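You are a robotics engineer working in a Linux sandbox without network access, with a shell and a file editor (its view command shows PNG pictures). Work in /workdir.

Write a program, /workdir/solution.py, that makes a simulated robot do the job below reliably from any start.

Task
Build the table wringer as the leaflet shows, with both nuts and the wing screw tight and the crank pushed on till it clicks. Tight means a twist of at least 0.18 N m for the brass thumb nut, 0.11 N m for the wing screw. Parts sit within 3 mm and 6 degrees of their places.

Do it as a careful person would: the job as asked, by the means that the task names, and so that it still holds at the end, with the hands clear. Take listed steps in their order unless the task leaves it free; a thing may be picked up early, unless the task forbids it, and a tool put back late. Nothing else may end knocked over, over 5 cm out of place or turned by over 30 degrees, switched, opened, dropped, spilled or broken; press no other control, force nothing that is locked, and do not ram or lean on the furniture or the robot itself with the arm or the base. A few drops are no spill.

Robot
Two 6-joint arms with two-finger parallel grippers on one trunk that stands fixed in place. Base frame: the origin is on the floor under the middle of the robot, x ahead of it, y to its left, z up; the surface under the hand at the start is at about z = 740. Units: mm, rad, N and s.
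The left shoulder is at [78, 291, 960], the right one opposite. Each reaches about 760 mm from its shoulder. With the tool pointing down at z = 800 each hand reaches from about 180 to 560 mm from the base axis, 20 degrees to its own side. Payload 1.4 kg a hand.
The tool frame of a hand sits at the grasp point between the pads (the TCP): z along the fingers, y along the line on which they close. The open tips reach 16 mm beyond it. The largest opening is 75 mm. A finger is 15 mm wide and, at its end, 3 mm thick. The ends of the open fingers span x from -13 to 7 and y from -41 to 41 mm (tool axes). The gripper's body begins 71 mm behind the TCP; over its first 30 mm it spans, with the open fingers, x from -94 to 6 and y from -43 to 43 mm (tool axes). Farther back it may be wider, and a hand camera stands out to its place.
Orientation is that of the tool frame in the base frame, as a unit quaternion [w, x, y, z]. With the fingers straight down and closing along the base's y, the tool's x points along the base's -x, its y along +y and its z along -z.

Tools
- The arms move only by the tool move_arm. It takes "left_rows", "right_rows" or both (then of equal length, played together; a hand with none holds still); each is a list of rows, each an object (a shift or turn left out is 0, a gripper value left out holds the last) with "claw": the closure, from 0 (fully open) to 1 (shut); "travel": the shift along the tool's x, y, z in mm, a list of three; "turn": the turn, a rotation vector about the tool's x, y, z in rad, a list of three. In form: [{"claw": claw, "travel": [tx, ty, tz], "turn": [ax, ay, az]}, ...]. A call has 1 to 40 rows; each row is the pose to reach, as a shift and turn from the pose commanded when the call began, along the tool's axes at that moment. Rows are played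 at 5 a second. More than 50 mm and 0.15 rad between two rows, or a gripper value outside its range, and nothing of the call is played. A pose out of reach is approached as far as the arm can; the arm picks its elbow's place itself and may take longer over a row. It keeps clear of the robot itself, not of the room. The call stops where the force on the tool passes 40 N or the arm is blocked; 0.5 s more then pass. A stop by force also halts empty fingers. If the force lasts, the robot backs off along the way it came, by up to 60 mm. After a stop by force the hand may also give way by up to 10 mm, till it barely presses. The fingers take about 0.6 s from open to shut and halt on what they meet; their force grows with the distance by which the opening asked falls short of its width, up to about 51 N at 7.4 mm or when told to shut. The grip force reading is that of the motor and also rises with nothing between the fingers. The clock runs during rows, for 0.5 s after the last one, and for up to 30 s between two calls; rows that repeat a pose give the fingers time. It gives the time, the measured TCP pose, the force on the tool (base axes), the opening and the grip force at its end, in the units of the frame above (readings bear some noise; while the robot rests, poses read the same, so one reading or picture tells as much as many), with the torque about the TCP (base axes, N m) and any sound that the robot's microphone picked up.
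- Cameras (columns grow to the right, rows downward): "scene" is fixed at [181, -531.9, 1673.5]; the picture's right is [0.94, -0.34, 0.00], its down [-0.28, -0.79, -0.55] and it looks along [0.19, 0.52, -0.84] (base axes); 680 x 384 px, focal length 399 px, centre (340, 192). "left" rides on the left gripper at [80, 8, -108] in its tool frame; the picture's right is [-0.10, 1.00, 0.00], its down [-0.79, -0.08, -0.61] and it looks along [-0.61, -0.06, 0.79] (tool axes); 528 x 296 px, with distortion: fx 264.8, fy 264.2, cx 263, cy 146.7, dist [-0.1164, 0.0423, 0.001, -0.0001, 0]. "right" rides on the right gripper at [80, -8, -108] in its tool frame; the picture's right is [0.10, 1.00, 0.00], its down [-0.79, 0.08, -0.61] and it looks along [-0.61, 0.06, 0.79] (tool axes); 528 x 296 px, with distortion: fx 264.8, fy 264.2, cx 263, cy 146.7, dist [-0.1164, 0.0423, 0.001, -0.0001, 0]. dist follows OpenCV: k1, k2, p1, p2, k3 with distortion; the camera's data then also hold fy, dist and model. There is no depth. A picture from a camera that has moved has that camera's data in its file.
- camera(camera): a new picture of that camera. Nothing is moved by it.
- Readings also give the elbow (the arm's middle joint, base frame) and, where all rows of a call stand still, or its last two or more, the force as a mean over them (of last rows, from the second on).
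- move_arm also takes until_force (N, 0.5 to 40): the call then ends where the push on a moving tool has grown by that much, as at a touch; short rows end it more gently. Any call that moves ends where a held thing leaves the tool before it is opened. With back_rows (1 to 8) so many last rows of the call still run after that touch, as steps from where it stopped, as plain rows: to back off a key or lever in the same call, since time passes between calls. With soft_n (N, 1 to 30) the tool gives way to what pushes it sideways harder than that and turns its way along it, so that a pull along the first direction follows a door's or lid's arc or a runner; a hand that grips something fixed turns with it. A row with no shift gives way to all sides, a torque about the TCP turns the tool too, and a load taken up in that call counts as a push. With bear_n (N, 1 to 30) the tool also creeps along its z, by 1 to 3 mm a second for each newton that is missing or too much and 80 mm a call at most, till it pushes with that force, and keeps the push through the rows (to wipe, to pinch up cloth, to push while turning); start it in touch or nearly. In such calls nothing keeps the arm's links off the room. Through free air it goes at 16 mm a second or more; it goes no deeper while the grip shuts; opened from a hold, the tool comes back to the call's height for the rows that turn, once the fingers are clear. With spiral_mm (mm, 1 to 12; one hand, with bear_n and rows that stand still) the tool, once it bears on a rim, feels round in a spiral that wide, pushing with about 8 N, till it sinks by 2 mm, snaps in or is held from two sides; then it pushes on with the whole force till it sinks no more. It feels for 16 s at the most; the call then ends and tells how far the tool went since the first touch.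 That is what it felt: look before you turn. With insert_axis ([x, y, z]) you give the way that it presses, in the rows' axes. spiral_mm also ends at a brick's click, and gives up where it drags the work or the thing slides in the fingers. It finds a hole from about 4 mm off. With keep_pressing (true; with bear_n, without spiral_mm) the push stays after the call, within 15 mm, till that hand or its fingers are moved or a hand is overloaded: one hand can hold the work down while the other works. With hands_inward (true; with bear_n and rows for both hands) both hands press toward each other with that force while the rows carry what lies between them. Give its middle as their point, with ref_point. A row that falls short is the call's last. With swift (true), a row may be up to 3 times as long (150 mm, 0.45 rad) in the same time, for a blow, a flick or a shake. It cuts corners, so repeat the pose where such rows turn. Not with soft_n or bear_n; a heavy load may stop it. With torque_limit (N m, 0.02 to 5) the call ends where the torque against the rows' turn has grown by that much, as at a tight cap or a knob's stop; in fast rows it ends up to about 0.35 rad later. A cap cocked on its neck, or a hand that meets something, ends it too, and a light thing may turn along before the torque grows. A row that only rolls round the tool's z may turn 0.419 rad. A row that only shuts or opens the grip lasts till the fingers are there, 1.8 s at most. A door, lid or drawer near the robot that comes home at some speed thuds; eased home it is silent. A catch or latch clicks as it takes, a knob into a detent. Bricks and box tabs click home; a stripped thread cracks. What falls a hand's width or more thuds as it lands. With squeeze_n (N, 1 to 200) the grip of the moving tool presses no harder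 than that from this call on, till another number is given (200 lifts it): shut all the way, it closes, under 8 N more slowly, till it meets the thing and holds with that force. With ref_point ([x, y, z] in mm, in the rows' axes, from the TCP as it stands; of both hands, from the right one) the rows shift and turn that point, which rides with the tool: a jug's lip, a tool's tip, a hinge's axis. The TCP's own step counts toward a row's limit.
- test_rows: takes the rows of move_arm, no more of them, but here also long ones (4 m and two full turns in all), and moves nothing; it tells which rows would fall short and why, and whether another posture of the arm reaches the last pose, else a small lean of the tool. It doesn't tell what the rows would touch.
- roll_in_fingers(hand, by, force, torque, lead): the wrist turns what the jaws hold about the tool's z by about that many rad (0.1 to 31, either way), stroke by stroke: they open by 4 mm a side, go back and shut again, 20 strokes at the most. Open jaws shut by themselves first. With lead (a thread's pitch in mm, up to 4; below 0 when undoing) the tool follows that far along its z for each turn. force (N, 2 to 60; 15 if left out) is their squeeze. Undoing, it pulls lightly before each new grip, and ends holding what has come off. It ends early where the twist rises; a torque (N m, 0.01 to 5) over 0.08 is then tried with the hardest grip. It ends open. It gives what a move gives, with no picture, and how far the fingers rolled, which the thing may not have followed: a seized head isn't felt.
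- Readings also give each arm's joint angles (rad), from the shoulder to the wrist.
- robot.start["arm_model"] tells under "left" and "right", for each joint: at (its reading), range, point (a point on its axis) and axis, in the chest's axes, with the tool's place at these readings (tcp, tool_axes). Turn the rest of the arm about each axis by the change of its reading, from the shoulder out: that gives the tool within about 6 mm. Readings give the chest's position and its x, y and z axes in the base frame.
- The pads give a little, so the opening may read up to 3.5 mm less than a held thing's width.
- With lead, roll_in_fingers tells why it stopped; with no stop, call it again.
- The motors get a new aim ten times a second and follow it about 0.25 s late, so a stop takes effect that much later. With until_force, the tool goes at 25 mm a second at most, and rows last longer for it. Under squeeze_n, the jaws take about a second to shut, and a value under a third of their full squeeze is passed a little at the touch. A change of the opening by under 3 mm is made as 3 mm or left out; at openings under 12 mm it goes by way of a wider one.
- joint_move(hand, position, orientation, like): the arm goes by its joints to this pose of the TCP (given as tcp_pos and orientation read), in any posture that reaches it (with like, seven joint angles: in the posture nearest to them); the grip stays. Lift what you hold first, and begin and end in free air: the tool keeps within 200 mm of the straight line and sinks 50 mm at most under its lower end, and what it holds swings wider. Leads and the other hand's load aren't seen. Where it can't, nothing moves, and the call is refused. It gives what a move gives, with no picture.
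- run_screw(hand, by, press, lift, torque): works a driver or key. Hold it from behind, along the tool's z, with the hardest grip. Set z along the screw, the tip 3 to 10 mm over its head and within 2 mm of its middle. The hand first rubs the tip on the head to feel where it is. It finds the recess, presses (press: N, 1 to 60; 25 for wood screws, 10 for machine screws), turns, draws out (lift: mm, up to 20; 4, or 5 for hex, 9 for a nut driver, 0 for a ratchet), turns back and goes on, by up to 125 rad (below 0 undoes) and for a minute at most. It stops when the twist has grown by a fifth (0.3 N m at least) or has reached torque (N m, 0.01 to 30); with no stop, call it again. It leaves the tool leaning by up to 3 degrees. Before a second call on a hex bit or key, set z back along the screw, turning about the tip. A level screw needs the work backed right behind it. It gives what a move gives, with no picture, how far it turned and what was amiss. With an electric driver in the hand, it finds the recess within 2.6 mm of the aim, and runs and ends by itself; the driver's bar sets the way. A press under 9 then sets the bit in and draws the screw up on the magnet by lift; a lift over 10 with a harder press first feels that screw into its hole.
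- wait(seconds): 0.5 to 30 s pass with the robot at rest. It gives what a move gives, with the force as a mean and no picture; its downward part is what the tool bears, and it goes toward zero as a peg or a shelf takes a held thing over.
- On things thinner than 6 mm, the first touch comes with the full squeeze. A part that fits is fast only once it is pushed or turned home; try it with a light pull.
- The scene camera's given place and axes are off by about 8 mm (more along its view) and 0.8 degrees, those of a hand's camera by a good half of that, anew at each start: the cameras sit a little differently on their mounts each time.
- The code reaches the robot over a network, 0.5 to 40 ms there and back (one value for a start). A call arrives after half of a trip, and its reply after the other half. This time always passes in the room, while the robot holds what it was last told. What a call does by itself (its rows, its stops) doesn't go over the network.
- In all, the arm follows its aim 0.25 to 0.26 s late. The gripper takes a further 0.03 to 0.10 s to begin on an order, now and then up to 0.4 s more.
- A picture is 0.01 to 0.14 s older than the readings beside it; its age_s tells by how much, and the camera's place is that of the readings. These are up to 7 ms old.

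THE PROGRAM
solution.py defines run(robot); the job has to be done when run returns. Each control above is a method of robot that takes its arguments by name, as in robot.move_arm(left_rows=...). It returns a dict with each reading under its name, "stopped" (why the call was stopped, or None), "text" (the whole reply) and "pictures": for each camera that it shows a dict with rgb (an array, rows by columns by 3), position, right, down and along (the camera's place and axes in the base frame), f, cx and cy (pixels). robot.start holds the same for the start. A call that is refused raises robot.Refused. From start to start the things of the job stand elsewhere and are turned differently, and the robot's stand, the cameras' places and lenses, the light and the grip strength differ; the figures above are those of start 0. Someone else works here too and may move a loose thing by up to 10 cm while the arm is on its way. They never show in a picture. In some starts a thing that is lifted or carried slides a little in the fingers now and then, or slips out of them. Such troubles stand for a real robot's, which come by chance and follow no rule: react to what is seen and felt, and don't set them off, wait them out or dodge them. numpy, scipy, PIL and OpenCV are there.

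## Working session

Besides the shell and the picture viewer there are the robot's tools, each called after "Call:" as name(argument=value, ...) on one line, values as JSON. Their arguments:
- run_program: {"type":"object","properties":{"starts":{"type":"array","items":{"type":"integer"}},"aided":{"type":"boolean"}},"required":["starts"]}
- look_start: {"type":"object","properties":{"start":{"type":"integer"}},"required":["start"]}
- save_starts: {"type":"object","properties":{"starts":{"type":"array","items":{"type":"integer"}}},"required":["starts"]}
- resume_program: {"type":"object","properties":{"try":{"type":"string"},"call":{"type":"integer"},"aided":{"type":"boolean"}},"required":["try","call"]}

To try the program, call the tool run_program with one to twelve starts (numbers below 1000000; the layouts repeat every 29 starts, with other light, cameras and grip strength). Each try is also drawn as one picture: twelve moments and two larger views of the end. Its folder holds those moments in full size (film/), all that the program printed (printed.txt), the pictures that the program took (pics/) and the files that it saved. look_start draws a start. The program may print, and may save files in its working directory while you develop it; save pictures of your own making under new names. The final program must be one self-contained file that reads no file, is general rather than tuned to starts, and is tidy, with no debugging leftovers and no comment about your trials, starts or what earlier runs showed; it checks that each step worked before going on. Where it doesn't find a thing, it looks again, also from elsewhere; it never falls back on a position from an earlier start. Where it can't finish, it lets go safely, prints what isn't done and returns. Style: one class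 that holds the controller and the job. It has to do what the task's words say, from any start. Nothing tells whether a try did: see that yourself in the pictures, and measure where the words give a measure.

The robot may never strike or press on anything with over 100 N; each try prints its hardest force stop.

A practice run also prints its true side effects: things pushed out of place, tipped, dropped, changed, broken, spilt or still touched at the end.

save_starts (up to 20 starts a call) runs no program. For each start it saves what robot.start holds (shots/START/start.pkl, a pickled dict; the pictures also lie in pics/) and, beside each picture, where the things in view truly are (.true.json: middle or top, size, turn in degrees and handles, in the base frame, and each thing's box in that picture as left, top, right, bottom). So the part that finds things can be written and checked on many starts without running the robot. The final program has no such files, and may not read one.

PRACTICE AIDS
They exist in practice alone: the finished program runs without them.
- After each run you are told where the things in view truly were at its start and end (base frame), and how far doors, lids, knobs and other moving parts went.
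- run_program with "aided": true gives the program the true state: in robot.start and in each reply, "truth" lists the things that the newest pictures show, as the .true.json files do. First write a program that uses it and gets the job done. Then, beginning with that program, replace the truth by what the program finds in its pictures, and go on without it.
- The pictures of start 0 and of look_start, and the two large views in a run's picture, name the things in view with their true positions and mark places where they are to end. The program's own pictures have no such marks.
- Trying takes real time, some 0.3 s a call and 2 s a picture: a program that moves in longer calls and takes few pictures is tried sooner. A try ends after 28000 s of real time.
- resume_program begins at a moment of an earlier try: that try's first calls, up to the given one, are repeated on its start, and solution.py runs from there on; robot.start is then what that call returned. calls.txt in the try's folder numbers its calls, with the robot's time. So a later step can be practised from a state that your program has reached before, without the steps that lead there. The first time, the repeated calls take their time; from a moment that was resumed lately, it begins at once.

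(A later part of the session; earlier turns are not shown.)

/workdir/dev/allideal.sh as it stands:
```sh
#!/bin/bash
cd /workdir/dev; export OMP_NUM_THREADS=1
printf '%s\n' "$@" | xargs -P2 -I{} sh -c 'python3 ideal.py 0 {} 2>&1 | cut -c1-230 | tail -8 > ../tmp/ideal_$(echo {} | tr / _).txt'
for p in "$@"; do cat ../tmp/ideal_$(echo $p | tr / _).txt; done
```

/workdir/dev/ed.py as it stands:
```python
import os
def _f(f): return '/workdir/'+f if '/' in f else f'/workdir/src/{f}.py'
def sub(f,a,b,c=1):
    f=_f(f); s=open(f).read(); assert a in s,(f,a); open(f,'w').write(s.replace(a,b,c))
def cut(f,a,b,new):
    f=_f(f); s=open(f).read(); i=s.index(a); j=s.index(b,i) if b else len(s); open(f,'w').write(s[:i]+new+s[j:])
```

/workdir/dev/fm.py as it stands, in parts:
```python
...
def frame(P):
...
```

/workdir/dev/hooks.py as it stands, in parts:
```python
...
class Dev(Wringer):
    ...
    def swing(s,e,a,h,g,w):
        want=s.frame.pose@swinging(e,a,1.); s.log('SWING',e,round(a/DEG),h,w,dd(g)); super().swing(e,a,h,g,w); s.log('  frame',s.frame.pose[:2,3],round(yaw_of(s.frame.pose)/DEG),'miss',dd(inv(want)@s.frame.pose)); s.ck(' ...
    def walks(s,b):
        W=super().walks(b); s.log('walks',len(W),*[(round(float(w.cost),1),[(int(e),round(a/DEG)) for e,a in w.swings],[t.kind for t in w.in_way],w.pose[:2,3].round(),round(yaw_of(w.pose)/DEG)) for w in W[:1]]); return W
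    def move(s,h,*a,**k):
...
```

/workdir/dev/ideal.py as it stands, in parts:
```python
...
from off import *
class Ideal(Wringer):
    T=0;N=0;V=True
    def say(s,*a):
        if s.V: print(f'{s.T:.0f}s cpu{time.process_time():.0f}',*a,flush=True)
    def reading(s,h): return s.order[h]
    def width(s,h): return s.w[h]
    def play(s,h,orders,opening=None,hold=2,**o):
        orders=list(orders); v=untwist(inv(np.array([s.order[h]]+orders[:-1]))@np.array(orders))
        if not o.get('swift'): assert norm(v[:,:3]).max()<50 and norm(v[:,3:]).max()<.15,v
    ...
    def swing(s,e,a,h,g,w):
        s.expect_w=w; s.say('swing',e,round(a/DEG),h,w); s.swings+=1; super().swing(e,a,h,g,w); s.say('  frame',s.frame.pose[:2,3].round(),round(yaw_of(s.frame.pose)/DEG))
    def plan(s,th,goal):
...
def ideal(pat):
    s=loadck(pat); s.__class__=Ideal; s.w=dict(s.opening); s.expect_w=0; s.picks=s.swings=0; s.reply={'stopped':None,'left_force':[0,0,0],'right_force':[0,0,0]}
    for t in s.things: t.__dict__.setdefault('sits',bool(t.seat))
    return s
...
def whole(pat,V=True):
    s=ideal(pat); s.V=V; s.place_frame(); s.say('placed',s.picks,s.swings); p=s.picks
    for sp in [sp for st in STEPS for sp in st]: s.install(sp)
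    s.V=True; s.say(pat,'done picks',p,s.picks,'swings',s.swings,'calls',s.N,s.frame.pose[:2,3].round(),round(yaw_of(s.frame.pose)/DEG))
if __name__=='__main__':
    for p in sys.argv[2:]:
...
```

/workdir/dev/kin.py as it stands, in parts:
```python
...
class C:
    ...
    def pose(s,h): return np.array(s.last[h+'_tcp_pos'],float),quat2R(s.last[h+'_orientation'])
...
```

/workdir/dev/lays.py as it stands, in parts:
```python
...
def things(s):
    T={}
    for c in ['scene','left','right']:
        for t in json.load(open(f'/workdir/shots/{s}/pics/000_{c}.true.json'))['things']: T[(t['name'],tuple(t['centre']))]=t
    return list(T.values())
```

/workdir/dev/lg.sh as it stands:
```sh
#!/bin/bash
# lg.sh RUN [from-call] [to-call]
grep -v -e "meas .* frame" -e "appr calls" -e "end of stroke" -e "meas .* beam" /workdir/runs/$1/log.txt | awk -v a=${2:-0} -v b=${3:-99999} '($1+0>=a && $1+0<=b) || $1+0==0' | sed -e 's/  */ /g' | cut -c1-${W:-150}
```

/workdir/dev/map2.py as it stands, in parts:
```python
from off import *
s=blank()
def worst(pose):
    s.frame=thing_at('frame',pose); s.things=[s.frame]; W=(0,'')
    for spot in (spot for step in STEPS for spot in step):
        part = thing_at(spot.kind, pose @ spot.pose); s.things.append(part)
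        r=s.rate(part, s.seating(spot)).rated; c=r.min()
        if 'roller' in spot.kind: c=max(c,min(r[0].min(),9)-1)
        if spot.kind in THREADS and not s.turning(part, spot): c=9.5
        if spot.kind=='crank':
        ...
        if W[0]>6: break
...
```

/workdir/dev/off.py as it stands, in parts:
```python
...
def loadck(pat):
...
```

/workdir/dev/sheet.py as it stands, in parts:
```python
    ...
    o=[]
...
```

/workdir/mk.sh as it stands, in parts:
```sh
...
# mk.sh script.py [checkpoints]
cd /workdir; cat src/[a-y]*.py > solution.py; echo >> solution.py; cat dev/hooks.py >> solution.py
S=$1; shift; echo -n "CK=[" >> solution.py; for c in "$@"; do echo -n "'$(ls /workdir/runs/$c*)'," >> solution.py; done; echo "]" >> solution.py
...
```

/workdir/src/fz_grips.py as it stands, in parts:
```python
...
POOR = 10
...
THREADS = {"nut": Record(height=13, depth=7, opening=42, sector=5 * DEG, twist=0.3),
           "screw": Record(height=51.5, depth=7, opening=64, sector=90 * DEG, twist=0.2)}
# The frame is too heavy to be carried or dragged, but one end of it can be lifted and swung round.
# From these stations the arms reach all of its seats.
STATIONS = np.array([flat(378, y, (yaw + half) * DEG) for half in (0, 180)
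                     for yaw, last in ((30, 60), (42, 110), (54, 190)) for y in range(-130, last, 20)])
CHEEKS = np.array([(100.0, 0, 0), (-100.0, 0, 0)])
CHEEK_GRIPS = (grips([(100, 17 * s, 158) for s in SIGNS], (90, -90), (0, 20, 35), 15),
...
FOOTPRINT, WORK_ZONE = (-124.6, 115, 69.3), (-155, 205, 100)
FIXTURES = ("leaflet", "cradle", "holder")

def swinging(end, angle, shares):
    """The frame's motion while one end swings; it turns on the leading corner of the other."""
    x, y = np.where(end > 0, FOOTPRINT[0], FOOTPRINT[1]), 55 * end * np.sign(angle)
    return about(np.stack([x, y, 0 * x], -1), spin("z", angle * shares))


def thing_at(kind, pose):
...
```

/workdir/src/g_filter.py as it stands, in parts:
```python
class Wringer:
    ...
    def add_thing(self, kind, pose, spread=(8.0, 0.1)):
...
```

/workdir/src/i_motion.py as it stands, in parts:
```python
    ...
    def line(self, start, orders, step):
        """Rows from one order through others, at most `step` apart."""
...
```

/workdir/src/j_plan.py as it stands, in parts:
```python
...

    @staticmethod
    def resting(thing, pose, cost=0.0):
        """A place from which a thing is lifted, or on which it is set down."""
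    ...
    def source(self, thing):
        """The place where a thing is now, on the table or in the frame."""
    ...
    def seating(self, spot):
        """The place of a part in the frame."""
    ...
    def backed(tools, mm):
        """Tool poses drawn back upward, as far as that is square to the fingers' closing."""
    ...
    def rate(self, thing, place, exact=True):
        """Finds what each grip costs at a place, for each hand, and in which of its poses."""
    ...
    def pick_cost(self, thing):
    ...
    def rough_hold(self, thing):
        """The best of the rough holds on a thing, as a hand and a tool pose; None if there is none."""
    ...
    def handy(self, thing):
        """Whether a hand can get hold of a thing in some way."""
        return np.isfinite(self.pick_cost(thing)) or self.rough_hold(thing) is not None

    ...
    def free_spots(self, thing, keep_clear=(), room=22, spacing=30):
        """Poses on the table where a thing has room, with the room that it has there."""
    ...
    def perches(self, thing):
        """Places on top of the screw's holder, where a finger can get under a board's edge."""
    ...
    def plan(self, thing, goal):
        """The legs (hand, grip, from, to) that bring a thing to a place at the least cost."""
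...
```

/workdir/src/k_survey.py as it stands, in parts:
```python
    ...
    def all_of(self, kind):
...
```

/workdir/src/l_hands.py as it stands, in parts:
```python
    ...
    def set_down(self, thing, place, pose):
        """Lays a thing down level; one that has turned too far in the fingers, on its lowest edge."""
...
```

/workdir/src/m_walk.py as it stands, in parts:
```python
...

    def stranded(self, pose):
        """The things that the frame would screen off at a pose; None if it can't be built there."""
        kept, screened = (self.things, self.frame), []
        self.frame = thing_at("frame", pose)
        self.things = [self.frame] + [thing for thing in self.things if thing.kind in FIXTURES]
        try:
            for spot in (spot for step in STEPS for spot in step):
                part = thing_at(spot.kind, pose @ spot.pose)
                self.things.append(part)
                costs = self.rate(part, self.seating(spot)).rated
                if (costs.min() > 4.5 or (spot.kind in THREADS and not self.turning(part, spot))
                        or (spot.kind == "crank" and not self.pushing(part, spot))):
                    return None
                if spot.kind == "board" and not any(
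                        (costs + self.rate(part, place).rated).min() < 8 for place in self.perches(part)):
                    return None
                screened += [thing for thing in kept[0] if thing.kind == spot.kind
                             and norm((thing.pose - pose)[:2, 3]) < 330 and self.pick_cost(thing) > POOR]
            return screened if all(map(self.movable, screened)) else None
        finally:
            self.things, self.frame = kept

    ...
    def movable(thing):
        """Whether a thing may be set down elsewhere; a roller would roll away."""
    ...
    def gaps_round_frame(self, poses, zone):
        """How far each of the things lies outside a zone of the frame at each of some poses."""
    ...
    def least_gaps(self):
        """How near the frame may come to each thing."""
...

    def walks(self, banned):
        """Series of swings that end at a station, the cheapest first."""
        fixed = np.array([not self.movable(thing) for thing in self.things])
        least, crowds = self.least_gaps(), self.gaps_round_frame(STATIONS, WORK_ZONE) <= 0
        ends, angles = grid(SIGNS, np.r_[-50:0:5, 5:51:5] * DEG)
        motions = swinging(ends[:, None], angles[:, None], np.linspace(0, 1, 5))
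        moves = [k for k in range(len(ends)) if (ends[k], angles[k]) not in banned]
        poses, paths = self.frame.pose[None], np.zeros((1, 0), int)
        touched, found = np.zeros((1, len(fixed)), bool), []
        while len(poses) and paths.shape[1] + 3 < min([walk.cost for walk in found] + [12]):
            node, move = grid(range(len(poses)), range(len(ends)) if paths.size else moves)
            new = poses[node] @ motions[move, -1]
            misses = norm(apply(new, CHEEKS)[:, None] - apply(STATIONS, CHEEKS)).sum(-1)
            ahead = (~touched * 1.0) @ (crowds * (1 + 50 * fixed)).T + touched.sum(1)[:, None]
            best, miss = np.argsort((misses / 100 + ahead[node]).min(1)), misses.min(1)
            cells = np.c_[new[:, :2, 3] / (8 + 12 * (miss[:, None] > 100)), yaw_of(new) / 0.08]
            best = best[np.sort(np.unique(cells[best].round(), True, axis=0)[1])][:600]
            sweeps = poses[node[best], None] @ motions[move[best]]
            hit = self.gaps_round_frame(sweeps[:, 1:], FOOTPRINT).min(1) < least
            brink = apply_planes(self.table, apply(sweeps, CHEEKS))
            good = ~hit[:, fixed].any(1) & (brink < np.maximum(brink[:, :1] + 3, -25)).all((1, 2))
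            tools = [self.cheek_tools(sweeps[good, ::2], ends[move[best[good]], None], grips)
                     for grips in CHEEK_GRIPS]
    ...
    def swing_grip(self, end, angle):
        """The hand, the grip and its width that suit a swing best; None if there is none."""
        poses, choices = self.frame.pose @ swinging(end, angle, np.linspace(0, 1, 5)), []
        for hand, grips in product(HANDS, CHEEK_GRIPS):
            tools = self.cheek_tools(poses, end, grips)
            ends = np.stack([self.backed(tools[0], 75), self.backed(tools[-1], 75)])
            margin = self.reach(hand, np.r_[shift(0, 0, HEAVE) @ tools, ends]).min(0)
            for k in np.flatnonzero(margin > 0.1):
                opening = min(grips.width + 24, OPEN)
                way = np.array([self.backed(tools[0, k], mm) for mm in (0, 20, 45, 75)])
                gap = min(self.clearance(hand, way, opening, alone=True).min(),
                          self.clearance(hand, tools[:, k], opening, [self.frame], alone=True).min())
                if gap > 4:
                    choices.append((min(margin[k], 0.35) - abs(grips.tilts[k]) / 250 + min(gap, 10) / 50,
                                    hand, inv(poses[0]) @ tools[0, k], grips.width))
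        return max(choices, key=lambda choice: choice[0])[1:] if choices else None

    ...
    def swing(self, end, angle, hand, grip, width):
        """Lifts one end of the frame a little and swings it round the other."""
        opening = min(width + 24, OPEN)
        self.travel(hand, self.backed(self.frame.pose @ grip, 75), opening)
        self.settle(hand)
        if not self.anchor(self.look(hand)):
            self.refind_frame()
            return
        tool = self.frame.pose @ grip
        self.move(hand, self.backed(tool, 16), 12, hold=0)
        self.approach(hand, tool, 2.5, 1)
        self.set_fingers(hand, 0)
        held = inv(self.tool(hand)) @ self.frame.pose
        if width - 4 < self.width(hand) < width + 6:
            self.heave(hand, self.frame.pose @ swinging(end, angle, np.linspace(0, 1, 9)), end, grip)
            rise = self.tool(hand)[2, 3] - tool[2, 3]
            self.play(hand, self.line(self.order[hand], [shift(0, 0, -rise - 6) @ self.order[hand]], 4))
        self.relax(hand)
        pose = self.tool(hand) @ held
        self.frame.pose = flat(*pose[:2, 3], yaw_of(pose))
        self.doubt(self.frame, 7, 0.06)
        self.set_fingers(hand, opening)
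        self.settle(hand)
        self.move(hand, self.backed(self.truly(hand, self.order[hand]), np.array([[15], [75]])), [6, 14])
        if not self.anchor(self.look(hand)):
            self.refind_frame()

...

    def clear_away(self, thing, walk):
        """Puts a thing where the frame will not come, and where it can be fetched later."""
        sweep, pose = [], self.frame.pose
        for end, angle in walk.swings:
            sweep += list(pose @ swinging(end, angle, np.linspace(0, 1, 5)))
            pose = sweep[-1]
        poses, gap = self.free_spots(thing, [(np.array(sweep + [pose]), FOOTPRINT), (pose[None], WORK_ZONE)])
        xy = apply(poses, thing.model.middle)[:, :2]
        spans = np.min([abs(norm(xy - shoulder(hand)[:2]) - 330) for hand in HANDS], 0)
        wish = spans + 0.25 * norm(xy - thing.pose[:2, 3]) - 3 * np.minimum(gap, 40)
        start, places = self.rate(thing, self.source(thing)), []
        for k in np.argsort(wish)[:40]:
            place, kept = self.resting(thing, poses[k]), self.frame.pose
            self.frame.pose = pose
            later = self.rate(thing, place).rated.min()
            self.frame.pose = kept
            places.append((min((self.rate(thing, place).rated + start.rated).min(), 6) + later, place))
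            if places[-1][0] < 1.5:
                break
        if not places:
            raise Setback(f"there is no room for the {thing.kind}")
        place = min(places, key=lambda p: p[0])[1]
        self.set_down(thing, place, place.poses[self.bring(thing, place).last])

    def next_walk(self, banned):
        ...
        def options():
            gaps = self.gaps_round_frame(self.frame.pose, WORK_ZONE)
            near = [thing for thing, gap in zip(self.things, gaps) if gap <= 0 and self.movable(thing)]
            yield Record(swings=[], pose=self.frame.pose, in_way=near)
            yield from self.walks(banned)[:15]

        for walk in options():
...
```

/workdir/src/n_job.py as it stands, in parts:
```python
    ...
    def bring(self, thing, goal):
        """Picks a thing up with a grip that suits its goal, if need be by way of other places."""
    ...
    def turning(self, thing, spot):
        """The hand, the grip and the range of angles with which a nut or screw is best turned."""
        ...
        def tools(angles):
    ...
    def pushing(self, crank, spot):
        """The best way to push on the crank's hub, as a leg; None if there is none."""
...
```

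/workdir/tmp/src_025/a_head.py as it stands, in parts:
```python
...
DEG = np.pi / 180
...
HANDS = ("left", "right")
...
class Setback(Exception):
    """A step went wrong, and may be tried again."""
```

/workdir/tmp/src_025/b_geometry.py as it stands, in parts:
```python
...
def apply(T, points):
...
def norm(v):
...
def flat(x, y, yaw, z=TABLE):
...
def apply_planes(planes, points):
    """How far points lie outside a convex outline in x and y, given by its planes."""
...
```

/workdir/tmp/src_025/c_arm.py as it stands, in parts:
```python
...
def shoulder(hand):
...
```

```bash
cd /workdir; export OMP_NUM_THREADS=1; sleep 200; cat tmp/map0.txt tmp/map180.txt | grep -e ^350 -e "^440 [0-9]*[56]5"; PYTHONPATH=dev python3 - <<'E'
from ed import *
cut('m_walk','    def stranded','    @staticmethod\n    def movable','''    def suits(self, pose):
        """Whether the pan and the rollers, from where they lie, can be brought to a frame at a pose."""
        kept, gaps = (self.things, self.frame), self.gaps_round_frame(pose, WORK_ZONE)
        staying = [thing for thing, gap in zip(self.things, gaps) if gap > 0 and thing is not self.frame]
        self.frame = thing_at("frame", pose)
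        self.things = [self.frame] + staying
        try:
            for (spot,), thing in product((STEPS[0], STEPS[2], STEPS[3]), staying):
                if thing.kind == spot.kind and not (self.movable(thing) and self.pick_cost(thing) > POOR):
                    if max(leg.cost for leg in self.plan(thing, self.seating(spot))) > POOR:
                        return False
            return True
        except Setback:
            return False
        finally:
            self.things, self.frame = kept

    def stranded(self, pose):
        """The things that the frame would screen off at a pose; None if it can't be built there."""
        kept, screened = (self.things, self.frame), []
        self.frame = thing_at("frame", pose)
        self.things = [self.frame] + [thing for thing in self.things if thing.kind in FIXTURES]
        try:
            for spot in (spot for step in STEPS for spot in step):
                part = thing_at(spot.kind, pose @ spot.pose)
                self.things.append(part)
                costs = self.rate(part, self.seating(spot)).rated
                if (costs.min() > 4 or (spot.kind in THREADS and not self.turning(part, spot))
                        or (spot.kind == "crank" and not self.pushing(part, spot))):
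                    return None
                if spot.kind == "board" and not any(
                        (costs + self.rate(part, place).rated).min() < 8 for place in self.perches(part)):
                    return None
                screened += [thing for thing in kept[0] if thing.kind == spot.kind
                             and norm((thing.pose - pose)[:2, 3]) < 330 and self.pick_cost(thing) > POOR]
        finally:
            self.things, self.frame = kept
        return screened if all(map(self.movable, screened)) and self.suits(pose) else None

''')
sub('m_walk','''    def walks(self, banned):
        """Series of swings that end at a station, the cheapest first."""
        fixed = np.array([not self.movable(thing) for thing in self.things])
        least, crowds = self.least_gaps(), self.gaps_round_frame(STATIONS, WORK_ZONE) <= 0
''','''    def walks(self, banned, stations):
        """Series of swings that end at one of some stations, the cheapest first."""
        fixed = np.array([not self.movable(thing) for thing in self.things])
        least, crowds = self.least_gaps(), self.gaps_round_frame(stations, WORK_ZONE) <= 0
''')
sub('m_walk','''            misses = norm(apply(new, CHEEKS)[:, None] - apply(STATIONS, CHEEKS)).sum(-1)
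            ahead = (~touched * 1.0) @ (crowds * (1 + 50 * fixed)).T + touched.sum(1)[:, None]
''','''            misses = apart(new, stations)
            ahead = np.float32((~touched * 1.0) @ (crowds * (1 + 50 * fixed)).T + touched.sum(1)[:, None])
''')
sub('m_walk','''            yield from self.walks(banned)[:15]
''','''            stations = STATIONS[apply_planes(self.table, apply(STATIONS, CHEEKS)).max(1) < -25]
            for _ in range(5):
                walks = self.walks(banned, stations) if len(stations) else []
                for _ in range(5):
                    if walks:
                        yield walks[0]
                        tried = walks[0].pose[None]
                        walks = [walk for walk in walks if apart(tried, walk.pose[None]) > 25]
                        stations = stations[apart(tried, stations)[0] > 50]
''')
sub('fz_grips','''def swinging(''','''def apart(poses, others):
    """For two stacks of the frame's poses, how far its two cheeks have to go from one to the other."""
    a, b = ((apply(T, CHEEKS) @ (1, 1j, 0)).astype("c8") for T in (poses, others))
    return abs(a[:, None, 0] - b[:, 0]) + abs(a[:, None, 1] - b[:, 1])


def swinging(''')
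E
```

```text
440 55 2.2d 2.2e 9.5n 9.5n 9.9g 9.9g 9.9e 9.9e 9.9d
440 65 2.8d 2.5e 9.5n 2.7e 2.6d 9.9g 3.1d 9.9e 9.9e
350 25 2.3e 2.2e 2.2e 2.2e 2.2e 2.2e 2.2e 2.1d 2.1d
350 35 1.9e 2.2e 2.2e 2.2e 2.2e 2.2e 2.2e 2.2e 2.1d
350 45 2.0d 1.9d 2.2e 2.2e 2.2e 2.2e 2.3e 2.2e 2.2e
350 55 2.1d 2.1d 2.1d 2.2e 2.4C 2.8C 2.7e 2.2d 2.4d
350 65 2.1d 2.1d 2.1d 2.7C 3.6C 9.9C 9.9C 3.5C 2.7d
350 205 9.6C 9.6C 9.6C 9.6C 9.6C 9.6C 9.6C 9.6C 9.6C
350 215 9.6C 2.2e 2.2e 2.2e 2.2e 9.6C 2.2e 9.6C 9.6C
350 225 9.6C 2.2e 2.2e 2.2e 2.2e 2.2e 2.2e 9.6C 9.6C
350 235 2.1d 2.1d 2.2e 2.2e 2.2e 2.5e 2.7e 2.2e 2.3d
350 245 2.2e 2.1d 2.1d 2.2e 2.2e 2.2e 2.2e 3.1d 9.9d
```

```bash
cd /workdir; export OMP_NUM_THREADS=1; pkill -f map2.py; PYTHONPATH=dev python3 - <<'E'
from ed import *
cut('fz_grips','# From these stations the arms','CHEEKS =','''# From these stations (x, yaw and a range of y) the arms reach all of its seats.
STATIONS = np.array([flat(x, y, yaw * DEG) for x, yaws, first, last in (
    (350, (35, 215), -140, 10), (350, (46, 226), -140, 120), (350, (55, 235), -180, 220),
    (364, (28,), -130, 240), (378, (34, 214), -130, 10), (378, (45, 225), -180, 240),
    (378, (55, 64, 235, 244), -180, 70), (406, (35, 215), 30, 240), (406, (46, 226), -180, 10),
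    (406, (57, 237), -180, 70), (436, (50, 230), -200, -150), (436, (35, 215), 130, 240))
    for yaw in yaws for y in range(first, last + 1, 25)])
''')
sub('dev/hooks.py','''    def walks(s,b):
        W=super().walks(b);''','''    def walks(s,*b):
        W=super().walks(*b);''')
sub('dev/ideal.py','''    def walks(s,b):
        t=time.time(); W=super().walks(b);''','''    def walks(s,*b):
        t=time.time(); W=super().walks(*b);''')
sub('dev/ideal.py','''super().swing(e,a,h,g,w); s.say''','''super().swing(e,a,h,g,w); s.frame.pose=s.frame.pose@flat(*RG.normal(size=3)*(6,6,.035),0); s.say''')
sub('dev/ideal.py','class Ideal(','RG=np.random.default_rng(int(_os.environ.get("SEED",0)))\nclass Ideal(')
sub('dev/ideal.py','''    return s
def gauge''','''    s.clicked=False
    if not s.all_of('leaflet'): s.add_thing('leaflet',flat(788,-57,0))
    return s
def click_home(s,c,sp):
    if s.pushing(c,sp) is None: raise Setback('no push')
Ideal.click_home=click_home
def gauge''')
sub('dev/ideal.py',"s.say(pat,'done picks'","s.say(pat[:11],'done picks'")
E
time dev/allideal.sh 023_start{58,60,61,62,63,64,65,66,68,69}/ck*survey 035_start7{0,1,2,3}/ck*survey
```

```text
Traceback (most recent call last):
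  File "/workdir/dev/ideal.py", line 3, in <module>
    RG=np.random.default_rng(int(_os.environ.get("SEED",0)))
                                 ^^^
NameError: name '_os' is not defined
Traceback (most recent call last):
  File "/workdir/dev/ideal.py", line 3, in <module>
    RG=np.random.default_rng(int(_os.environ.get("SEED",0)))
                                 ^^^
NameError: name '_os' is not defined
Traceback (most recent call last):
  File "/workdir/dev/ideal.py", line 3, in <module>
    RG=np.random.default_rng(int(_os.environ.get("SEED",0)))
                                 ^^^
NameError: name '_os' is not defined
Traceback (most recent call last):
  File "/workdir/dev/ideal.py", line 3, in <module>
    RG=np.random.default_rng(int(_os.environ.get("SEED",0)))
                                 ^^^
NameError: name '_os' is not defined
Traceback (most recent call last):
  File "/workdir/dev/ideal.py", line 3, in <module>
    RG=np.random.default_rng(int(_os.environ.get("SEED",0)))
                                 ^^^
NameError: name '_os' is not defined
Traceback (most recent call last):
  File "/workdir/dev/ideal.py", line 3, in <module>
    RG=np.random.default_rng(int(_os.environ.get("SEED",0)))
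                                 ^^^
NameError: name '_os' is not defined
Traceback (most recent call last):
  File "/workdir/dev/ideal.py", line 3, in <module>
    RG=np.random.default_rng(int(_os.environ.get("SEED",0)))
                                 ^^^
NameError: name '_os' is not defined
Traceback (most recent call last):
  File "/workdir/dev/ideal.py", line 3, in <module>
    RG=np.random.default_rng(int(_os.environ.get("SEED",0)))
                                 ^^^
NameError: name '_os' is not defined
Traceback (most recent call last):
  File "/workdir/dev/ideal.py", line 3, in <module>
    RG=np.random.default_rng(int(_os.environ.get("SEED",0)))
                                 ^^^
NameError: name '_os' is not defined
Traceback (most recent call last):
  File "/workdir/dev/ideal.py", line 3, in <module>
    RG=np.random.default_rng(int(_os.environ.get("SEED",0)))
                                 ^^^
NameError: name '_os' is not defined
Traceback (most recent call last):
  File "/workdir/dev/ideal.py", line 3, in <module>
    RG=np.random.default_rng(int(_os.environ.get("SEED",0)))
                                 ^^^
NameError: name '_os' is not defined
Traceback (most recent call last):
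  File "/workdir/dev/ideal.py", line 3, in <module>
    RG=np.random.default_rng(int(_os.environ.get("SEED",0)))
                                 ^^^
NameError: name '_os' is not defined
Traceback (most recent call last):
  File "/workdir/dev/ideal.py", line 3, in <module>
    RG=np.random.default_rng(int(_os.environ.get("SEED",0)))
                                 ^^^
NameError: name '_os' is not defined
Traceback (most recent call last):
  File "/workdir/dev/ideal.py", line 3, in <module>
    RG=np.random.default_rng(int(_os.environ.get("SEED",0)))
                                 ^^^
NameError: name '_os' is not defined
real	0m4.317s
user	0m7.307s
sys	0m1.122s
```

```bash
cd /workdir; export OMP_NUM_THREADS=1; sed -i 's/int(_os.environ/int(__import__("os").environ/' dev/ideal.py; sed -i 's/tail -8/tail -5/' dev/allideal.sh; time dev/allideal.sh 035_start7{0,1,2,3}/ck*survey
```

```text
  tug board [ 576. -315.] [ 576. -345.]
035_start70/ck*survey SETBACK there is no room for the board
1011s cpu68 035_start71 done picks 5 29 swings 4 calls 577 [441. 128.] -153
  tug block [ 657. -178.] [ 477. -178.]
971s cpu60 035_start72 done picks 4 28 swings 2 calls 539 [357.  44.] -123
1095s cpu86 035_start73 done picks 3 29 swings 6 calls 607 [418. 179.] 32
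real	2m34.648s
user	3m55.897s
sys	0m1.050s
```

```bash
cd /workdir/dev; export OMP_NUM_THREADS=1; python3 ideal.py 1 '035_start70/ck*survey' 2>&1 | cut -c1-220 | tail -40; cat > top.py <<'E'
from off import *
def top(s,f='../tmp/a.png',extra=()):
    k=.75; im=np.full((int(800*k),int(1500*k),3),255,'u1')
    px=lambda p:np.stack([(750-p[...,1])*k,(900-p[...,0])*k],-1).round().astype('i4')
    for a,b,c in s.table:
        n=np.array([a,b]); p=-c*n; d=np.array([-b,a])*2000; cv2.line(im,tuple(px(p-d)),tuple(px(p+d)),(150,150,150))
    for h in HANDS:
        for r in (530,700): cv2.circle(im,tuple(px(shoulder(h))),int(r*k),(255,200,200))
    for t in list(s.things)+list(extra):
        for pc in t.model.pieces: cv2.polylines(im,[cv2.convexHull(px(apply(t.pose,pc.corners)))],True,(0,0,0))
        cv2.putText(im,t.kind,tuple(px(t.pose[:3,3])+(8,-8)),0,.4,(0,0,255))
    cv2.imwrite(f,im)
if __name__=='__main__': top(loadck(sys.argv[1]))
E
python3 top.py '035_start70/ck*survey'
```

```text
0s cpu1 walks 1062 0.5s (np.float64(10.8), [(1, -50), (1, 25), (-1, 20), (1, -20)], ['beam', 'spring', 'board', 'nut', 'block', 'block'], array([ 408., -100.]), -121)
0s cpu6 plan pan [401. 398.]  [left 4.7 t38 l0 -> [ 408. -100.  752.]]
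0s cpu8 plan wooden roller [566. 230.]  [left 3.0 t0 l0 -> [ 408. -100.  818.]]
0s cpu8 plan top roller [644. 204.]  [left 4.8 t0 l0 -> [ 408. -100.  862.]]
0s cpu9 plan beam [394. -17.]  [left 2.7 t20 l0 -> [580. 450. 740.]]
29s cpu10 plan spring [467. -77.]  [right 2.1 t20 l0 -> [ 490. -600.  740.]]
  tug board [ 576. -315.] [ 576. -345.]
71s cpu11 plan board [ 576. -345.]  [right 4.2 t38 l0 -> [ 610. -330.  740.]]
96s cpu12 plan nut [ 454. -238.]  [right 2.0 t10 l0 -> [ 370. -390.  740.]]
116s cpu12 plan block [ 411. -177.]  [right 2.4 t30 l0 -> [370. 150. 740.]]
135s cpu13 plan block [ 390. -260.]  [right 2.0 t10 l0 -> [ 430. -360.  740.]]
155s cpu13 walks 8 0.1s (np.float64(5.3), [(1, -45), (1, 35), (1, -30)], [], array([ 447., -142.]), -136)
155s cpu21 plan pan [401. 398.]  [left 5.6 t10 l0 -> [370.  15. 740.]] [right 6.0 t20 l0 -> [ 443. -161.  760.]]
155s cpu22 plan wooden roller [566. 230.]  [left 3.4 t20 l0 -> [ 443. -161.  818.]]
155s cpu22 plan top roller [644. 204.]  [left 5.1 t0 l0 -> [ 443. -161.  862.]]
035_start70/ck*survey SETBACK there is no room for the board
```

View /workdir/tmp/a.png

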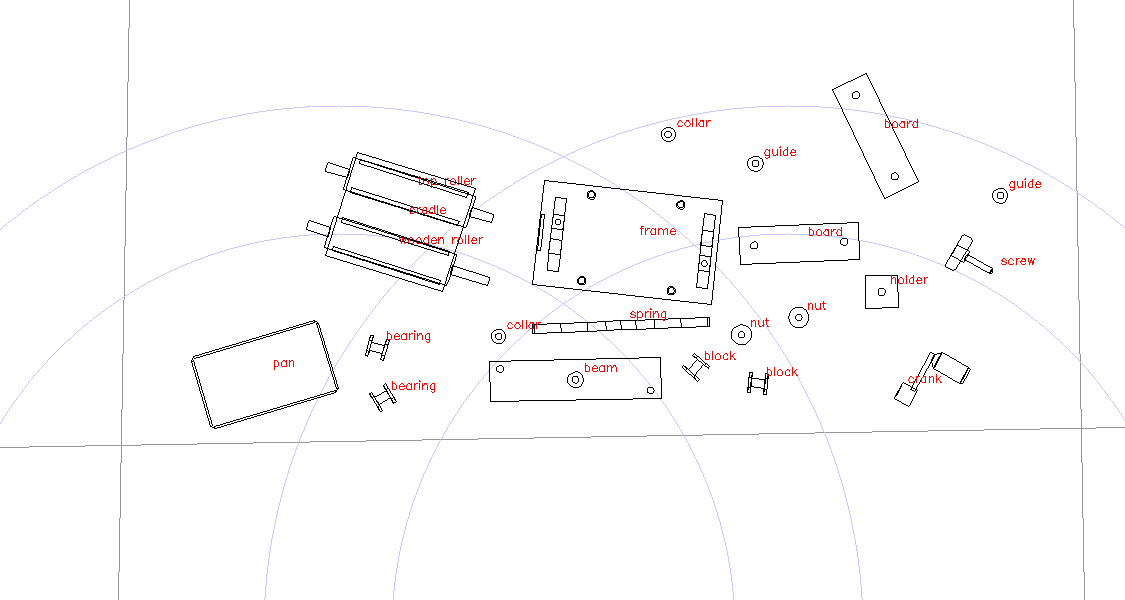

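```bash
cd /workdir; export OMP_NUM_THREADS=1; PYTHONPATH=dev python3 - <<'E'
from ed import *
sub('m_walk','''                screened += [thing for thing in kept[0] if thing.kind == spot.kind
                             and norm((thing.pose - pose)[:2, 3]) < 330 and self.pick_cost(thing) > POOR]
''','''                screened += [thing for thing in kept[0] if thing.kind == spot.kind
                             and norm((thing.pose - pose)[:2, 3]) < 330 and not self.handy(thing)]
''')
sub('j_plan','return np.isfinite(self.pick_cost(thing)) or self.rough_hold(thing) is not None','return np.isfinite(self.pick_cost(thing)) or self.rough_hold(thing) is not None')
sub('m_walk','def walks(self, banned, stations):','def walks(self, stations):')
sub('m_walk','''        moves = [k for k in range(len(ends)) if (ends[k], angles[k]) not in banned]
''','''        moves = [k for k in range(len(ends)) if self.swing_grip(ends[k], angles[k])]
''')
sub('m_walk','''            ends = np.stack([self.backed(tools[0], 75), self.backed(tools[-1], 75)])
''','''            ends = self.backed(tools[[0, -1]], 60)
''')
sub('m_walk','for mm in (0, 20, 45, 75)])','for mm in (0, 20, 40, 60)])')
sub('m_walk','self.backed(self.frame.pose @ grip, 75)','self.backed(self.frame.pose @ grip, 60)')
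sub('m_walk','np.array([[15], [75]])','np.array([[15], [60]])')
cut('m_walk','    def clear_away',None,'''    def parking(self, thing, walk):
        """A place where the frame will not come, and from which a thing can be fetched later."""
        sweep, pose = [], self.frame.pose
        for end, angle in walk.swings:
            sweep += list(pose @ swinging(end, angle, np.linspace(0, 1, 5)))
            pose = sweep[-1]
        zones = [(np.array(sweep + [pose]), FOOTPRINT), (pose[None], WORK_ZONE)]
        start, best = self.rate(thing, self.source(thing)), (POOR + 6, None)
        for room, spacing in ((22, 30), (12, 15)):
            poses, gap = self.free_spots(thing, zones, room, spacing)
            xy = apply(poses, thing.model.middle)[:, :2]
            spans = np.min([abs(norm(xy - shoulder(hand)[:2]) - 330) for hand in HANDS], 0)
            wish = spans + 0.25 * norm(xy - thing.pose[:2, 3]) - 3 * np.minimum(gap, 40)
            for k in np.argsort(wish)[:30]:
                place, kept = self.resting(thing, poses[k]), self.frame.pose
                self.frame.pose = pose
                later = self.rate(thing, place).rated.min()
                self.frame.pose = kept
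                cost = min((self.rate(thing, place).rated + start.rated).min(), 6) + later
                best = min(best, (cost, place), key=lambda b: b[0])
                if cost < 1.5:
                    break
            if best[0] < 5:
                break
        return best[1]

    def has_room(self, walk):
        """Whether all that is in the way of a walk can be put elsewhere."""
        kept = [thing.pose for thing in walk.in_way]
        try:
            for thing in walk.in_way:
                place = self.parking(thing, walk)
                if place is None:
                    return False
                thing.pose = place.pose
            return True
        finally:
            for thing, pose in zip(walk.in_way, kept):
                thing.pose = pose

    def next_walk(self):
        """The best walk for the frame, which may be none at all, with the things in its way."""
        def options():
            gaps = self.gaps_round_frame(self.frame.pose, WORK_ZONE)
            near = [thing for thing, gap in zip(self.things, gaps) if gap <= 0 and self.movable(thing)]
            yield Record(swings=[], pose=self.frame.pose, in_way=near)
            stations = STATIONS[apply_planes(self.table, apply(STATIONS, CHEEKS)).max(1) < -25]
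            for _ in range(6):
                walks = self.walks(stations) if len(stations) else []
                for _ in range(5):
                    if walks:
                        yield walks[0]
                        tried = walks[0].pose[None]
                        walks = [walk for walk in walks if apart(tried, walk.pose[None]) > 25]
                        stations = stations[apart(tried, stations)[0] > 50]

        for walk in options():
            screened = self.stranded(walk.pose)
            if screened is not None:
                things = list({id(thing): thing for thing in walk.in_way + screened}.values())
                walk.in_way = sorted(filter(self.handy, things), key=lambda thing: -thing.model.radius)
                if walk.swings:
                    sweep = self.frame.pose @ swinging(*walk.swings[0], np.linspace(0.25, 1, 4))
                    hit = self.gaps_round_frame(sweep, FOOTPRINT).min(0) < self.least_gaps()
                    things = [self.things[k] for k in np.flatnonzero(hit)]
                if all(any(thing is other for other in walk.in_way) for thing in things):
                    if self.has_room(walk):
                        return walk
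        raise Setback("no way is found to bring the frame within reach")

    def place_frame(self):
        """Walks the frame, like a cupboard, to where both arms can work on it."""
        for _ in range(16):
            walk = self.next_walk()
            for thing in walk.in_way:
                place = self.parking(thing, walk)
                if place is None:
                    raise Setback(f"there is no room for the {thing.kind}")
                self.set_down(thing, place, place.poses[self.bring(thing, place).last])
            if not walk.swings:
                return
            grip = self.swing_grip(*walk.swings[0])
            if grip:
                self.swing(*walk.swings[0], *grip)
        raise Setback("the frame does not come within reach")

''')
E
cd dev; time python3 ideal.py 1 '035_start70/ck*survey' 2>&1 | cut -c1-220 | grep -v -e "plan.*roller" | tail -50
```

```text
192s cpu54 plan pan [401. 398.]  [left 4.3 t30 l0 -> [550.  30. 740.]] [right 5.2 t-20 l0 -> [ 580. -300.  740.]] [right 2.8 t20 l0 -> [ 441. -144.  760.]]
192s cpu56 swing 1 -25 right 53.2
217s cpu56   frame [463. -32.] -159
217s cpu61 walks 56 1.1s (np.float64(3.9), [(1, 45), (1, -30), (1, 15)], [], array([ 441., -145.]), -129)
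217s cpu67 plan pan [401. 398.]  [left 4.3 t30 l0 -> [550.  30. 740.]] [right 5.2 t-20 l0 -> [ 580. -300.  740.]] [right 2.8 t20 l0 -> [ 441. -145.  760.]]
217s cpu69 swing 1 45 right 53.2
239s cpu69   frame [ 507. -123.] -116
239s cpu70 walks 8 0.6s (np.float64(4.6), [(1, -30), (1, 15)], [], array([ 450., -137.]), -131)
239s cpu79 plan pan [401. 398.]  [left 3.9 t30 l0 -> [419. -51. 760.]]
239s cpu84 plan collar [452.  86.]  [left 2.0 t10 l0 -> [430. 180. 740.]]
262s cpu84 swing 1 -30 right 53.2
291s cpu84   frame [459. -85.] -146
291s cpu88 walks 15 1.0s (np.float64(4.0), [(-1, 25), (1, -10)], [], array([415., -29.]), -131)
291s cpu95 plan pan [401. 398.]  [left 4.5 t38 l0 -> [ 520. -210.  740.]] [right 2.9 t20 l0 -> [415. -29. 760.]]
291s cpu98 swing -1 25 left 15
321s cpu99   frame [436. -36.] -123
321s cpu107 plan pan [401. 398.]  [left 4.6 t45 l0 -> [ 385. -285.  740.]] [right 3.7 t30 l0 -> [436. -36. 760.]]
321s cpu109 placed 8 5
321s cpu111 plan pan [401. 398.]  [left 4.6 t45 l0 -> [ 385. -285.  740.]] [right 3.7 t30 l0 -> [436. -36. 760.]]
348s cpu113 plan pan [ 385. -285.]  [right 2.5 t30 l0 -> [436. -36. 760.]]
411s cpu115 plan bearing [370. 240.]  [left 3.0 t30 l0 -> [ 370. -210.  740.]] [right 4.6 t-30 l0 -> [ 381. -120.  826.]]
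439s cpu116 plan bearing [ 370. -210.]  [right 4.1 t-30 l0 -> [ 381. -120.  826.]]
484s cpu117 plan bearing [437. 248.]  [left 4.7 t45 l0 -> [491.  47. 846.]]
629s cpu127 plan block [370. 150.]  [right 3.0 t30 l0 -> [ 381. -120.  880.]]
669s cpu128 plan block [ 430. -420.]  [right 2.7 t30 l0 -> [370. 150. 740.]] [left 3.3 t30 l0 -> [491.  47. 880.]]
692s cpu129 plan block [370. 150.]  [left 2.8 t30 l0 -> [491.  47. 880.]]
732s cpu130 plan spring [490. 450.]  [left 2.5 t10 l0 -> [400. 240. 740.]] [right 3.1 t45 l0 -> [436. -36. 882.]]
755s cpu130 plan spring [400. 240.]  [right 2.6 t45 l0 -> [436. -36. 882.]]
793s cpu131 plan beam [610. 480.]  [left 3.9 t45 l0 -> [370. 240. 740.]] [right 4.0 t38 l0 -> [436. -36. 913.]]
818s cpu131 plan beam [370. 240.]  [right 3.5 t38 l0 -> [436. -36. 913.]]
855s cpu132 plan collar [430. 180.]  [left 3.7 t30 l0 -> [ 367. -111.  929.]]
  tug collar [ 721. -140.] [ 490. -202.]
917s cpu135 plan collar [ 490. -202.]  [right 4.1 t38 l0 -> [504.  38. 929.]]
942s cpu136 plan nut [ 477. -315.]  [right 2.0 t10 l0 -> [ 367. -111.  941.]]
967s cpu136   turning ('right', 180, 170)
967s cpu137 plan nut [370.  90.]  [left 2.2 t30 l0 -> [504.  38. 941.]]
997s cpu137   turning ('left', 105, 75)
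  tug screw [ 538. -572.] [ 433. -390.]
1024s cpu139 plan screw [ 433. -390.]  [right 4.9 t70 l0 -> [ 430. -210.  748.]] [right 5.6 t-50 l0 -> [436. -36. 902.]]
1047s cpu139 plan screw [ 430. -210.]  [right 5.1 t-50 l0 -> [436. -36. 902.]]
1080s cpu139   turning ('right', 90, 70)
1080s cpu140 plan board [ 430. -600.]  [right 3.1 t10 l0 -> [ 512. -437.  778.]] [right 5.2 t30 l25 -> [484. -68. 826.]]
1100s cpu141 plan board [ 512. -437.]  [right 4.7 t30 l25 -> [484. -68. 826.]]
  tug board [ 720. -416.] [ 633. -393.]
1141s cpu142 plan board [ 633. -393.]  [right 3.3 t30 l0 -> [ 500. -425.  778.]] [right 4.9 t0 l-25 -> [388.  -5. 826.]]
1162s cpu143 plan board [ 500. -425.]  [right 4.4 t0 l-25 -> [388.  -5. 826.]]
1195s cpu146 plan guide [ 683. -257.]  [right 3.0 t45 l0 -> [355. -55. 838.]]
1226s cpu148 plan guide [ 640. -583.]  [right 3.1 t45 l0 -> [421.  45. 838.]]
1259s cpu150 plan crank [ 380. -448.]  [right 3.5 t30 l0 -> [ 371. -135.  818.]]
1286s cpu151 035_start70 done picks 8 38 swings 5 calls 677 [436. -36.] -123
real	2m36.141s
user	2m30.224s
sys	0m1.153s
```

```bash
cd /workdir; W=190 dev/lg.sh 035_start72 302 567 | grep -v -e "CK " -e shut | cut -d' ' -f1,3- | head -75
```

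```text
302 GAUGE 302 bearing [ 0.6 -0.1 -0.1] 0.85/20 [ 0.3 0.3 -0.6]
302 INSTALL wooden roller [ 0. 0. 78.]
302 PLAN wooden roller left cost 2.5 tilt 30 lean 0 at [-2.5 0. -4.3] [481.4 398.4 770. ] -> [356.1 86.5 818. ] cpu 1.7
306 meas 306 wooden roller share 1.00 n 18 sur 0 [ 0.9 -0.3 -0.4] [-0.1 -0. -0. ]
312 load 312 wooden roller share 0.78 n 57 w 43.5 [-0.5 -0. -0. ] [ 0. -0.3 0. ]
314 load 314 wooden roller share 0.67 n 57 w 43.5 [-0.5 -0. 0.2] [ 0. -0.2 0.1]
316 load 316 wooden roller share 0.82 n 51 w 43.5 [-0.3 -0. -0.1] [ 0. -0.1 0. ]
322 creep to 96.0 True 0.8,-1.3,111.3 0.3,1.0,106.9 0.5,-0.6,104.3 -1.4,0.1,101.9 -1.1,-0.3,98.9 -0.6,0.2,96.8 F [-0.5, -0.1, 0.2]
327 creep to -18.0 False 5.8,1.3,86.3 9.1,1.3,86.4 9.6,1.5,87.6 10.5,1.2,88.1 F [3.7, 4.7, -6.3]
332 creep to -18.0 False 0.1,-0.3,86.1 -3.6,-0.3,86.1 -5.2,0.2,84.9 -5.8,0.0,83.7 -6.2,0.1,83.5 F [-7.9, -1.6, -2.9]
335 load 335 wooden roller share 0.92 n 12 w 43.5 [-0.4 0. -0.2] [-0.2 -1.9 -0.3]
341 creep to 16.0 True -1.4,0.3,33.0 -0.3,0.2,26.8 -0.5,-0.1,24.9 0.1,0.2,21.8 -0.7,-0.1,19.0 -0.0,0.1,16.4 F [-0.4, -0.2, 0.6]
345 creep to -1.0 False -1.5,0.2,3.8 0.0,0.9,3.2 -1.4,0.2,1.8 -0.2,0.8,1.4 F [-8.5, 5.7, 16.7]
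348 GAUGE 348 wooden roller [-1.8 0.6 0.2] 1.00/25 [31. 0.3 0. ]
348 INSTALL top roller [ 0. 0. 122.]
348 PLAN top roller left cost 2.9 tilt -10 lean 0 at [20.9 -0. -4.9] [563.4 400.7 770. ] -> [356.2 86.7 862. ] cpu 1.2
352 meas 352 top roller share 0.75 n 109 sur 0 [ 1. -1.1 0.3] [-0. -0. -0.3]
359 load 359 top roller share 1.00 n 26 w 43.5 [ 2.1 -0.2 2. ] [ 0.1 -0.4 0. ]
361 load 361 top roller share 0.89 n 25 w 43.5 [-0.3 0.1 0.5] [-0.1 -0.8 0.2]
363 load 363 top roller share 0.89 n 25 w 43.5 [-0.2 0.1 0.3] [-0.1 -0.5 0.1]
369 creep to 52.0 True -0.6,-0.5,68.3 -0.2,0.4,62.8 -0.5,1.2,61.0 0.2,-0.6,58.0 0.5,-0.3,55.9 0.8,-0.8,52.9 F [0.7, 0.0, -1.5]
373 creep to -18.0 False 7.1,0.3,40.2 7.8,0.9,40.2 8.1,1.6,40.1 F [12.4, 1.7, -2.5]
377 creep to -18.0 False -5.0,0.3,41.0 -6.7,0.0,41.2 -7.4,-0.3,42.4 -7.9,-0.4,43.3 F [-11.2, -0.8, -4.8]
382 creep to -1.0 True -1.7,0.3,7.7 -0.8,0.3,4.1 0.7,0.3,1.7 0.4,0.2,-0.1 F [0.7, 1.1, -1.4]
385 GAUGE 385 top roller [-0.2 -0.1 -0.7] 0.94/44 [ 9. -0. -0.]
385 INSTALL block [100. 0. 122.]
385 PLAN block right cost 3.2 tilt 30 lean 0 at [ 0. 0. 21.] [ 506.7 -321.2 740. ] -> [278.5 23.7 880. ] cpu 0.1
389 meas 389 block share 0.94 n 125 sur 1 [-0.3 -1.6 -0.5] [ 0. 0. -0.]
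395 load 395 block share 0.93 n 97 w 24.3 [-1.2 0. 0.2] [ 0. -0.1 0.2]
397 load 397 block share 0.83 n 98 w 24.3 [-0.7 -0. -0.3] [ 0. -0.4 -0.1]
398 > move_arm | stopped in row 6 (right hand): the force on the tool changed by as much as was asked; the commanded pose now lies on the row's line, as far along as the tool got
401 load 401 block share 0.79 n 102 w 24.3 [-1.9 -0. 0.4] [ 0.6 -10.3 -0.2]
406 creep to 46.0 True -0.2,-6.2,58.8 -1.3,-0.7,57.1 -0.4,0.3,53.6 0.3,0.5,50.8 0.6,0.3,48.2 0.5,0.2,45.8 F [2.7, 3.1, 1.7]
411 creep to 38.0 True 0.5,0.2,45.8 0.6,0.2,44.1 -0.2,-0.2,43.4 -0.5,-1.0,42.1 -0.9,-1.7,39.9 -0.9,-2.7,37.3 F [-0.2, 0.4, 3.7]
413 creep to 18.0 False -0.2,-3.0,29.4 -0.2,-2.9,29.0 F [1.3, 3.8, 18.6]
418 creep to 20.0 False -1.1,-3.0,21.6 -1.0,-3.1,21.2 -1.0,-3.1,21.2 F [-2.6, 7.3, 4.0]
418 WIGGLE False [-1. -3.1 21.2]
421 load 421 block share 0.74 n 95 w 24.3 [-0.3 0.1 -0.3] [-0.1 3.2 0.1]
427 creep to 46.0 False 4.6,3.2,59.8 2.6,0.5,55.3 2.7,-0.4,53.1 3.3,1.4,51.1 3.4,1.0,50.8 3.4,1.0,50.4 F [2.2, 1.9, 14.4]
430 WIGGLE False [ 1.9 2.5 50.7]
432 load 432 block share 0.75 n 95 w 24.3 [-0.3 0. -0.6] [-0.1 3.5 0.3]
439 creep to 46.0 False 2.3,2.7,61.4 -2.5,-0.0,57.0 -4.0,-0.0,55.2 -2.5,0.1,51.8 -2.2,-0.0,51.6 -2.2,0.2,51.1 F [2.7, 2.5, 11.7]
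442 WIGGLE False [-4.6 1.2 51.1]
444 load 444 block share 0.84 n 97 w 24.3 [-0.4 0.1 -0.3] [-0.1 3.1 0.4]
450 creep to 46.0 False -3.3,2.7,61.3 -0.1,2.1,57.6 0.1,2.5,55.5 1.2,2.8,52.7 1.2,3.0,51.7 1.2,2.8,51.4 F [3.4, 3.8, 8.4]
453 WIGGLE False [-1.4 1.7 51.7]
455 load 455 block share 0.79 n 94 w 24.3 [-0.3 0. -0.5] [-0.1 3.4 0.3]
457 creep to 46.0 False 1.1,4.6,60.7 1.1,0.8,61.6 1.2,-1.9,60.1 F [-3.0, -5.2, -1.8]
460 WIGGLE False [-2.1 -3.6 62.7]
462 RECOVER
464 load 464 block share 0.95 n 97 w 24.3 [ 0.5 0.1 -0.7] [-0.3 2.3 0.3]
469 meas 469 block share 0.97 n 121 sur 3 [3.2 0.6 0.6] [ 0. -0.1 4. ]
469 INSTALL block [100. 0. 122.]
469 PLAN block right cost 3.2 tilt 38 lean 0 at [ 0. 0. 21.] [ 508.7 -322.2 740. ] -> [278.4 23.7 880. ] cpu 0.1
472 meas 472 block share 0.90 n 136 sur 1 [-0.7 -0.4 -0.8] [0. 0.1 0.6]
479 load 479 block share 0.94 n 96 w 24.3 [-0.5 0. 0.2] [ 0.1 -0.3 0.1]
481 load 481 block share 0.83 n 97 w 24.3 [-0.5 0. 0.3] [ 0.1 -0.7 0.1]
483 load 483 block share 0.71 n 97 w 24.3 [-0.4 0. 0.2] [ 0. -0. -0.1]
491 creep to 46.0 True 1.8,0.4,66.0 -0.6,0.5,55.4 -0.0,-0.3,52.4 0.3,0.5,50.1 0.1,0.7,49.2 -0.3,0.8,46.3 F [-0.1, 0.1, 3.1]
495 creep to 38.0 True -0.3,0.8,46.3 0.1,0.2,43.3 -0.3,0.0,41.3 -0.6,-0.4,39.4 0.2,-0.3,37.0 F [0.6, 1.2, 3.6]
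498 creep to 18.0 True 0.8,-0.3,22.3 0.8,-0.5,20.6 1.1,0.1,17.2 F [1.3, 1.0, 2.5]
501 GAUGE 501 block [ 1.1 1.5 -0.2] 0.90/73 [ -0.5 -0. 179.7]
501 INSTALL block [-100. 0. 122.]
505 meas 505 block share 0.75 n 132 sur 2 [ 3.4 -0.6 -0.7] [ 0. -0.1 -0.8]
515 RECOVER
517 meas 517 block share 0.92 n 129 sur 0 [-0. -0. 0.2] [0. 0. 0.1]
517 PLAN block right cost 2.5 tilt 10 lean 0 at [ 0. 0. 21.] [ 485.9 -342.6 740. ] -> [370. -60. 740.] cpu 0.3
517 PLAN block left cost 3.1 tilt 20 lean 0 at [ 0. 0. 21.] [370. -60. 740.] -> [434.1 149.3 880. ] cpu 0.4
520 meas 520 block share 0.95 n 121 sur 0 [-0. 0.3 0.6] [0. 0.1 0.1]
526 load 526 block share 0.97 n 106 w 24.3 [0.4 0. 0.5] [0.1 0.1 0.1]
529 load 529 block share 0.97 n 108 w 24.3 [ 0.5 -0. 0.6] [ 0.1 -0.6 0.1]
534 meas 534 block share 0.96 n 121 sur 1 [-1.3 -1.8 0.4] [-0.1 0. 0.8]
534 PLAN block left cost 2.6 tilt 20 lean 0 at [ 0. 0. 21.] [371.8 -60.3 740. ] -> [434.1 149.3 880. ] cpu 0.1
538 meas 538 block share 0.81 n 111 sur 3 [-3. -1.9 0. ] [-0. 0.1 0. ]
545 load 545 block share 0.97 n 88 w 24.3 [-1.8 0. -0. ] [ 0.2 -0.6 -0.1]
```

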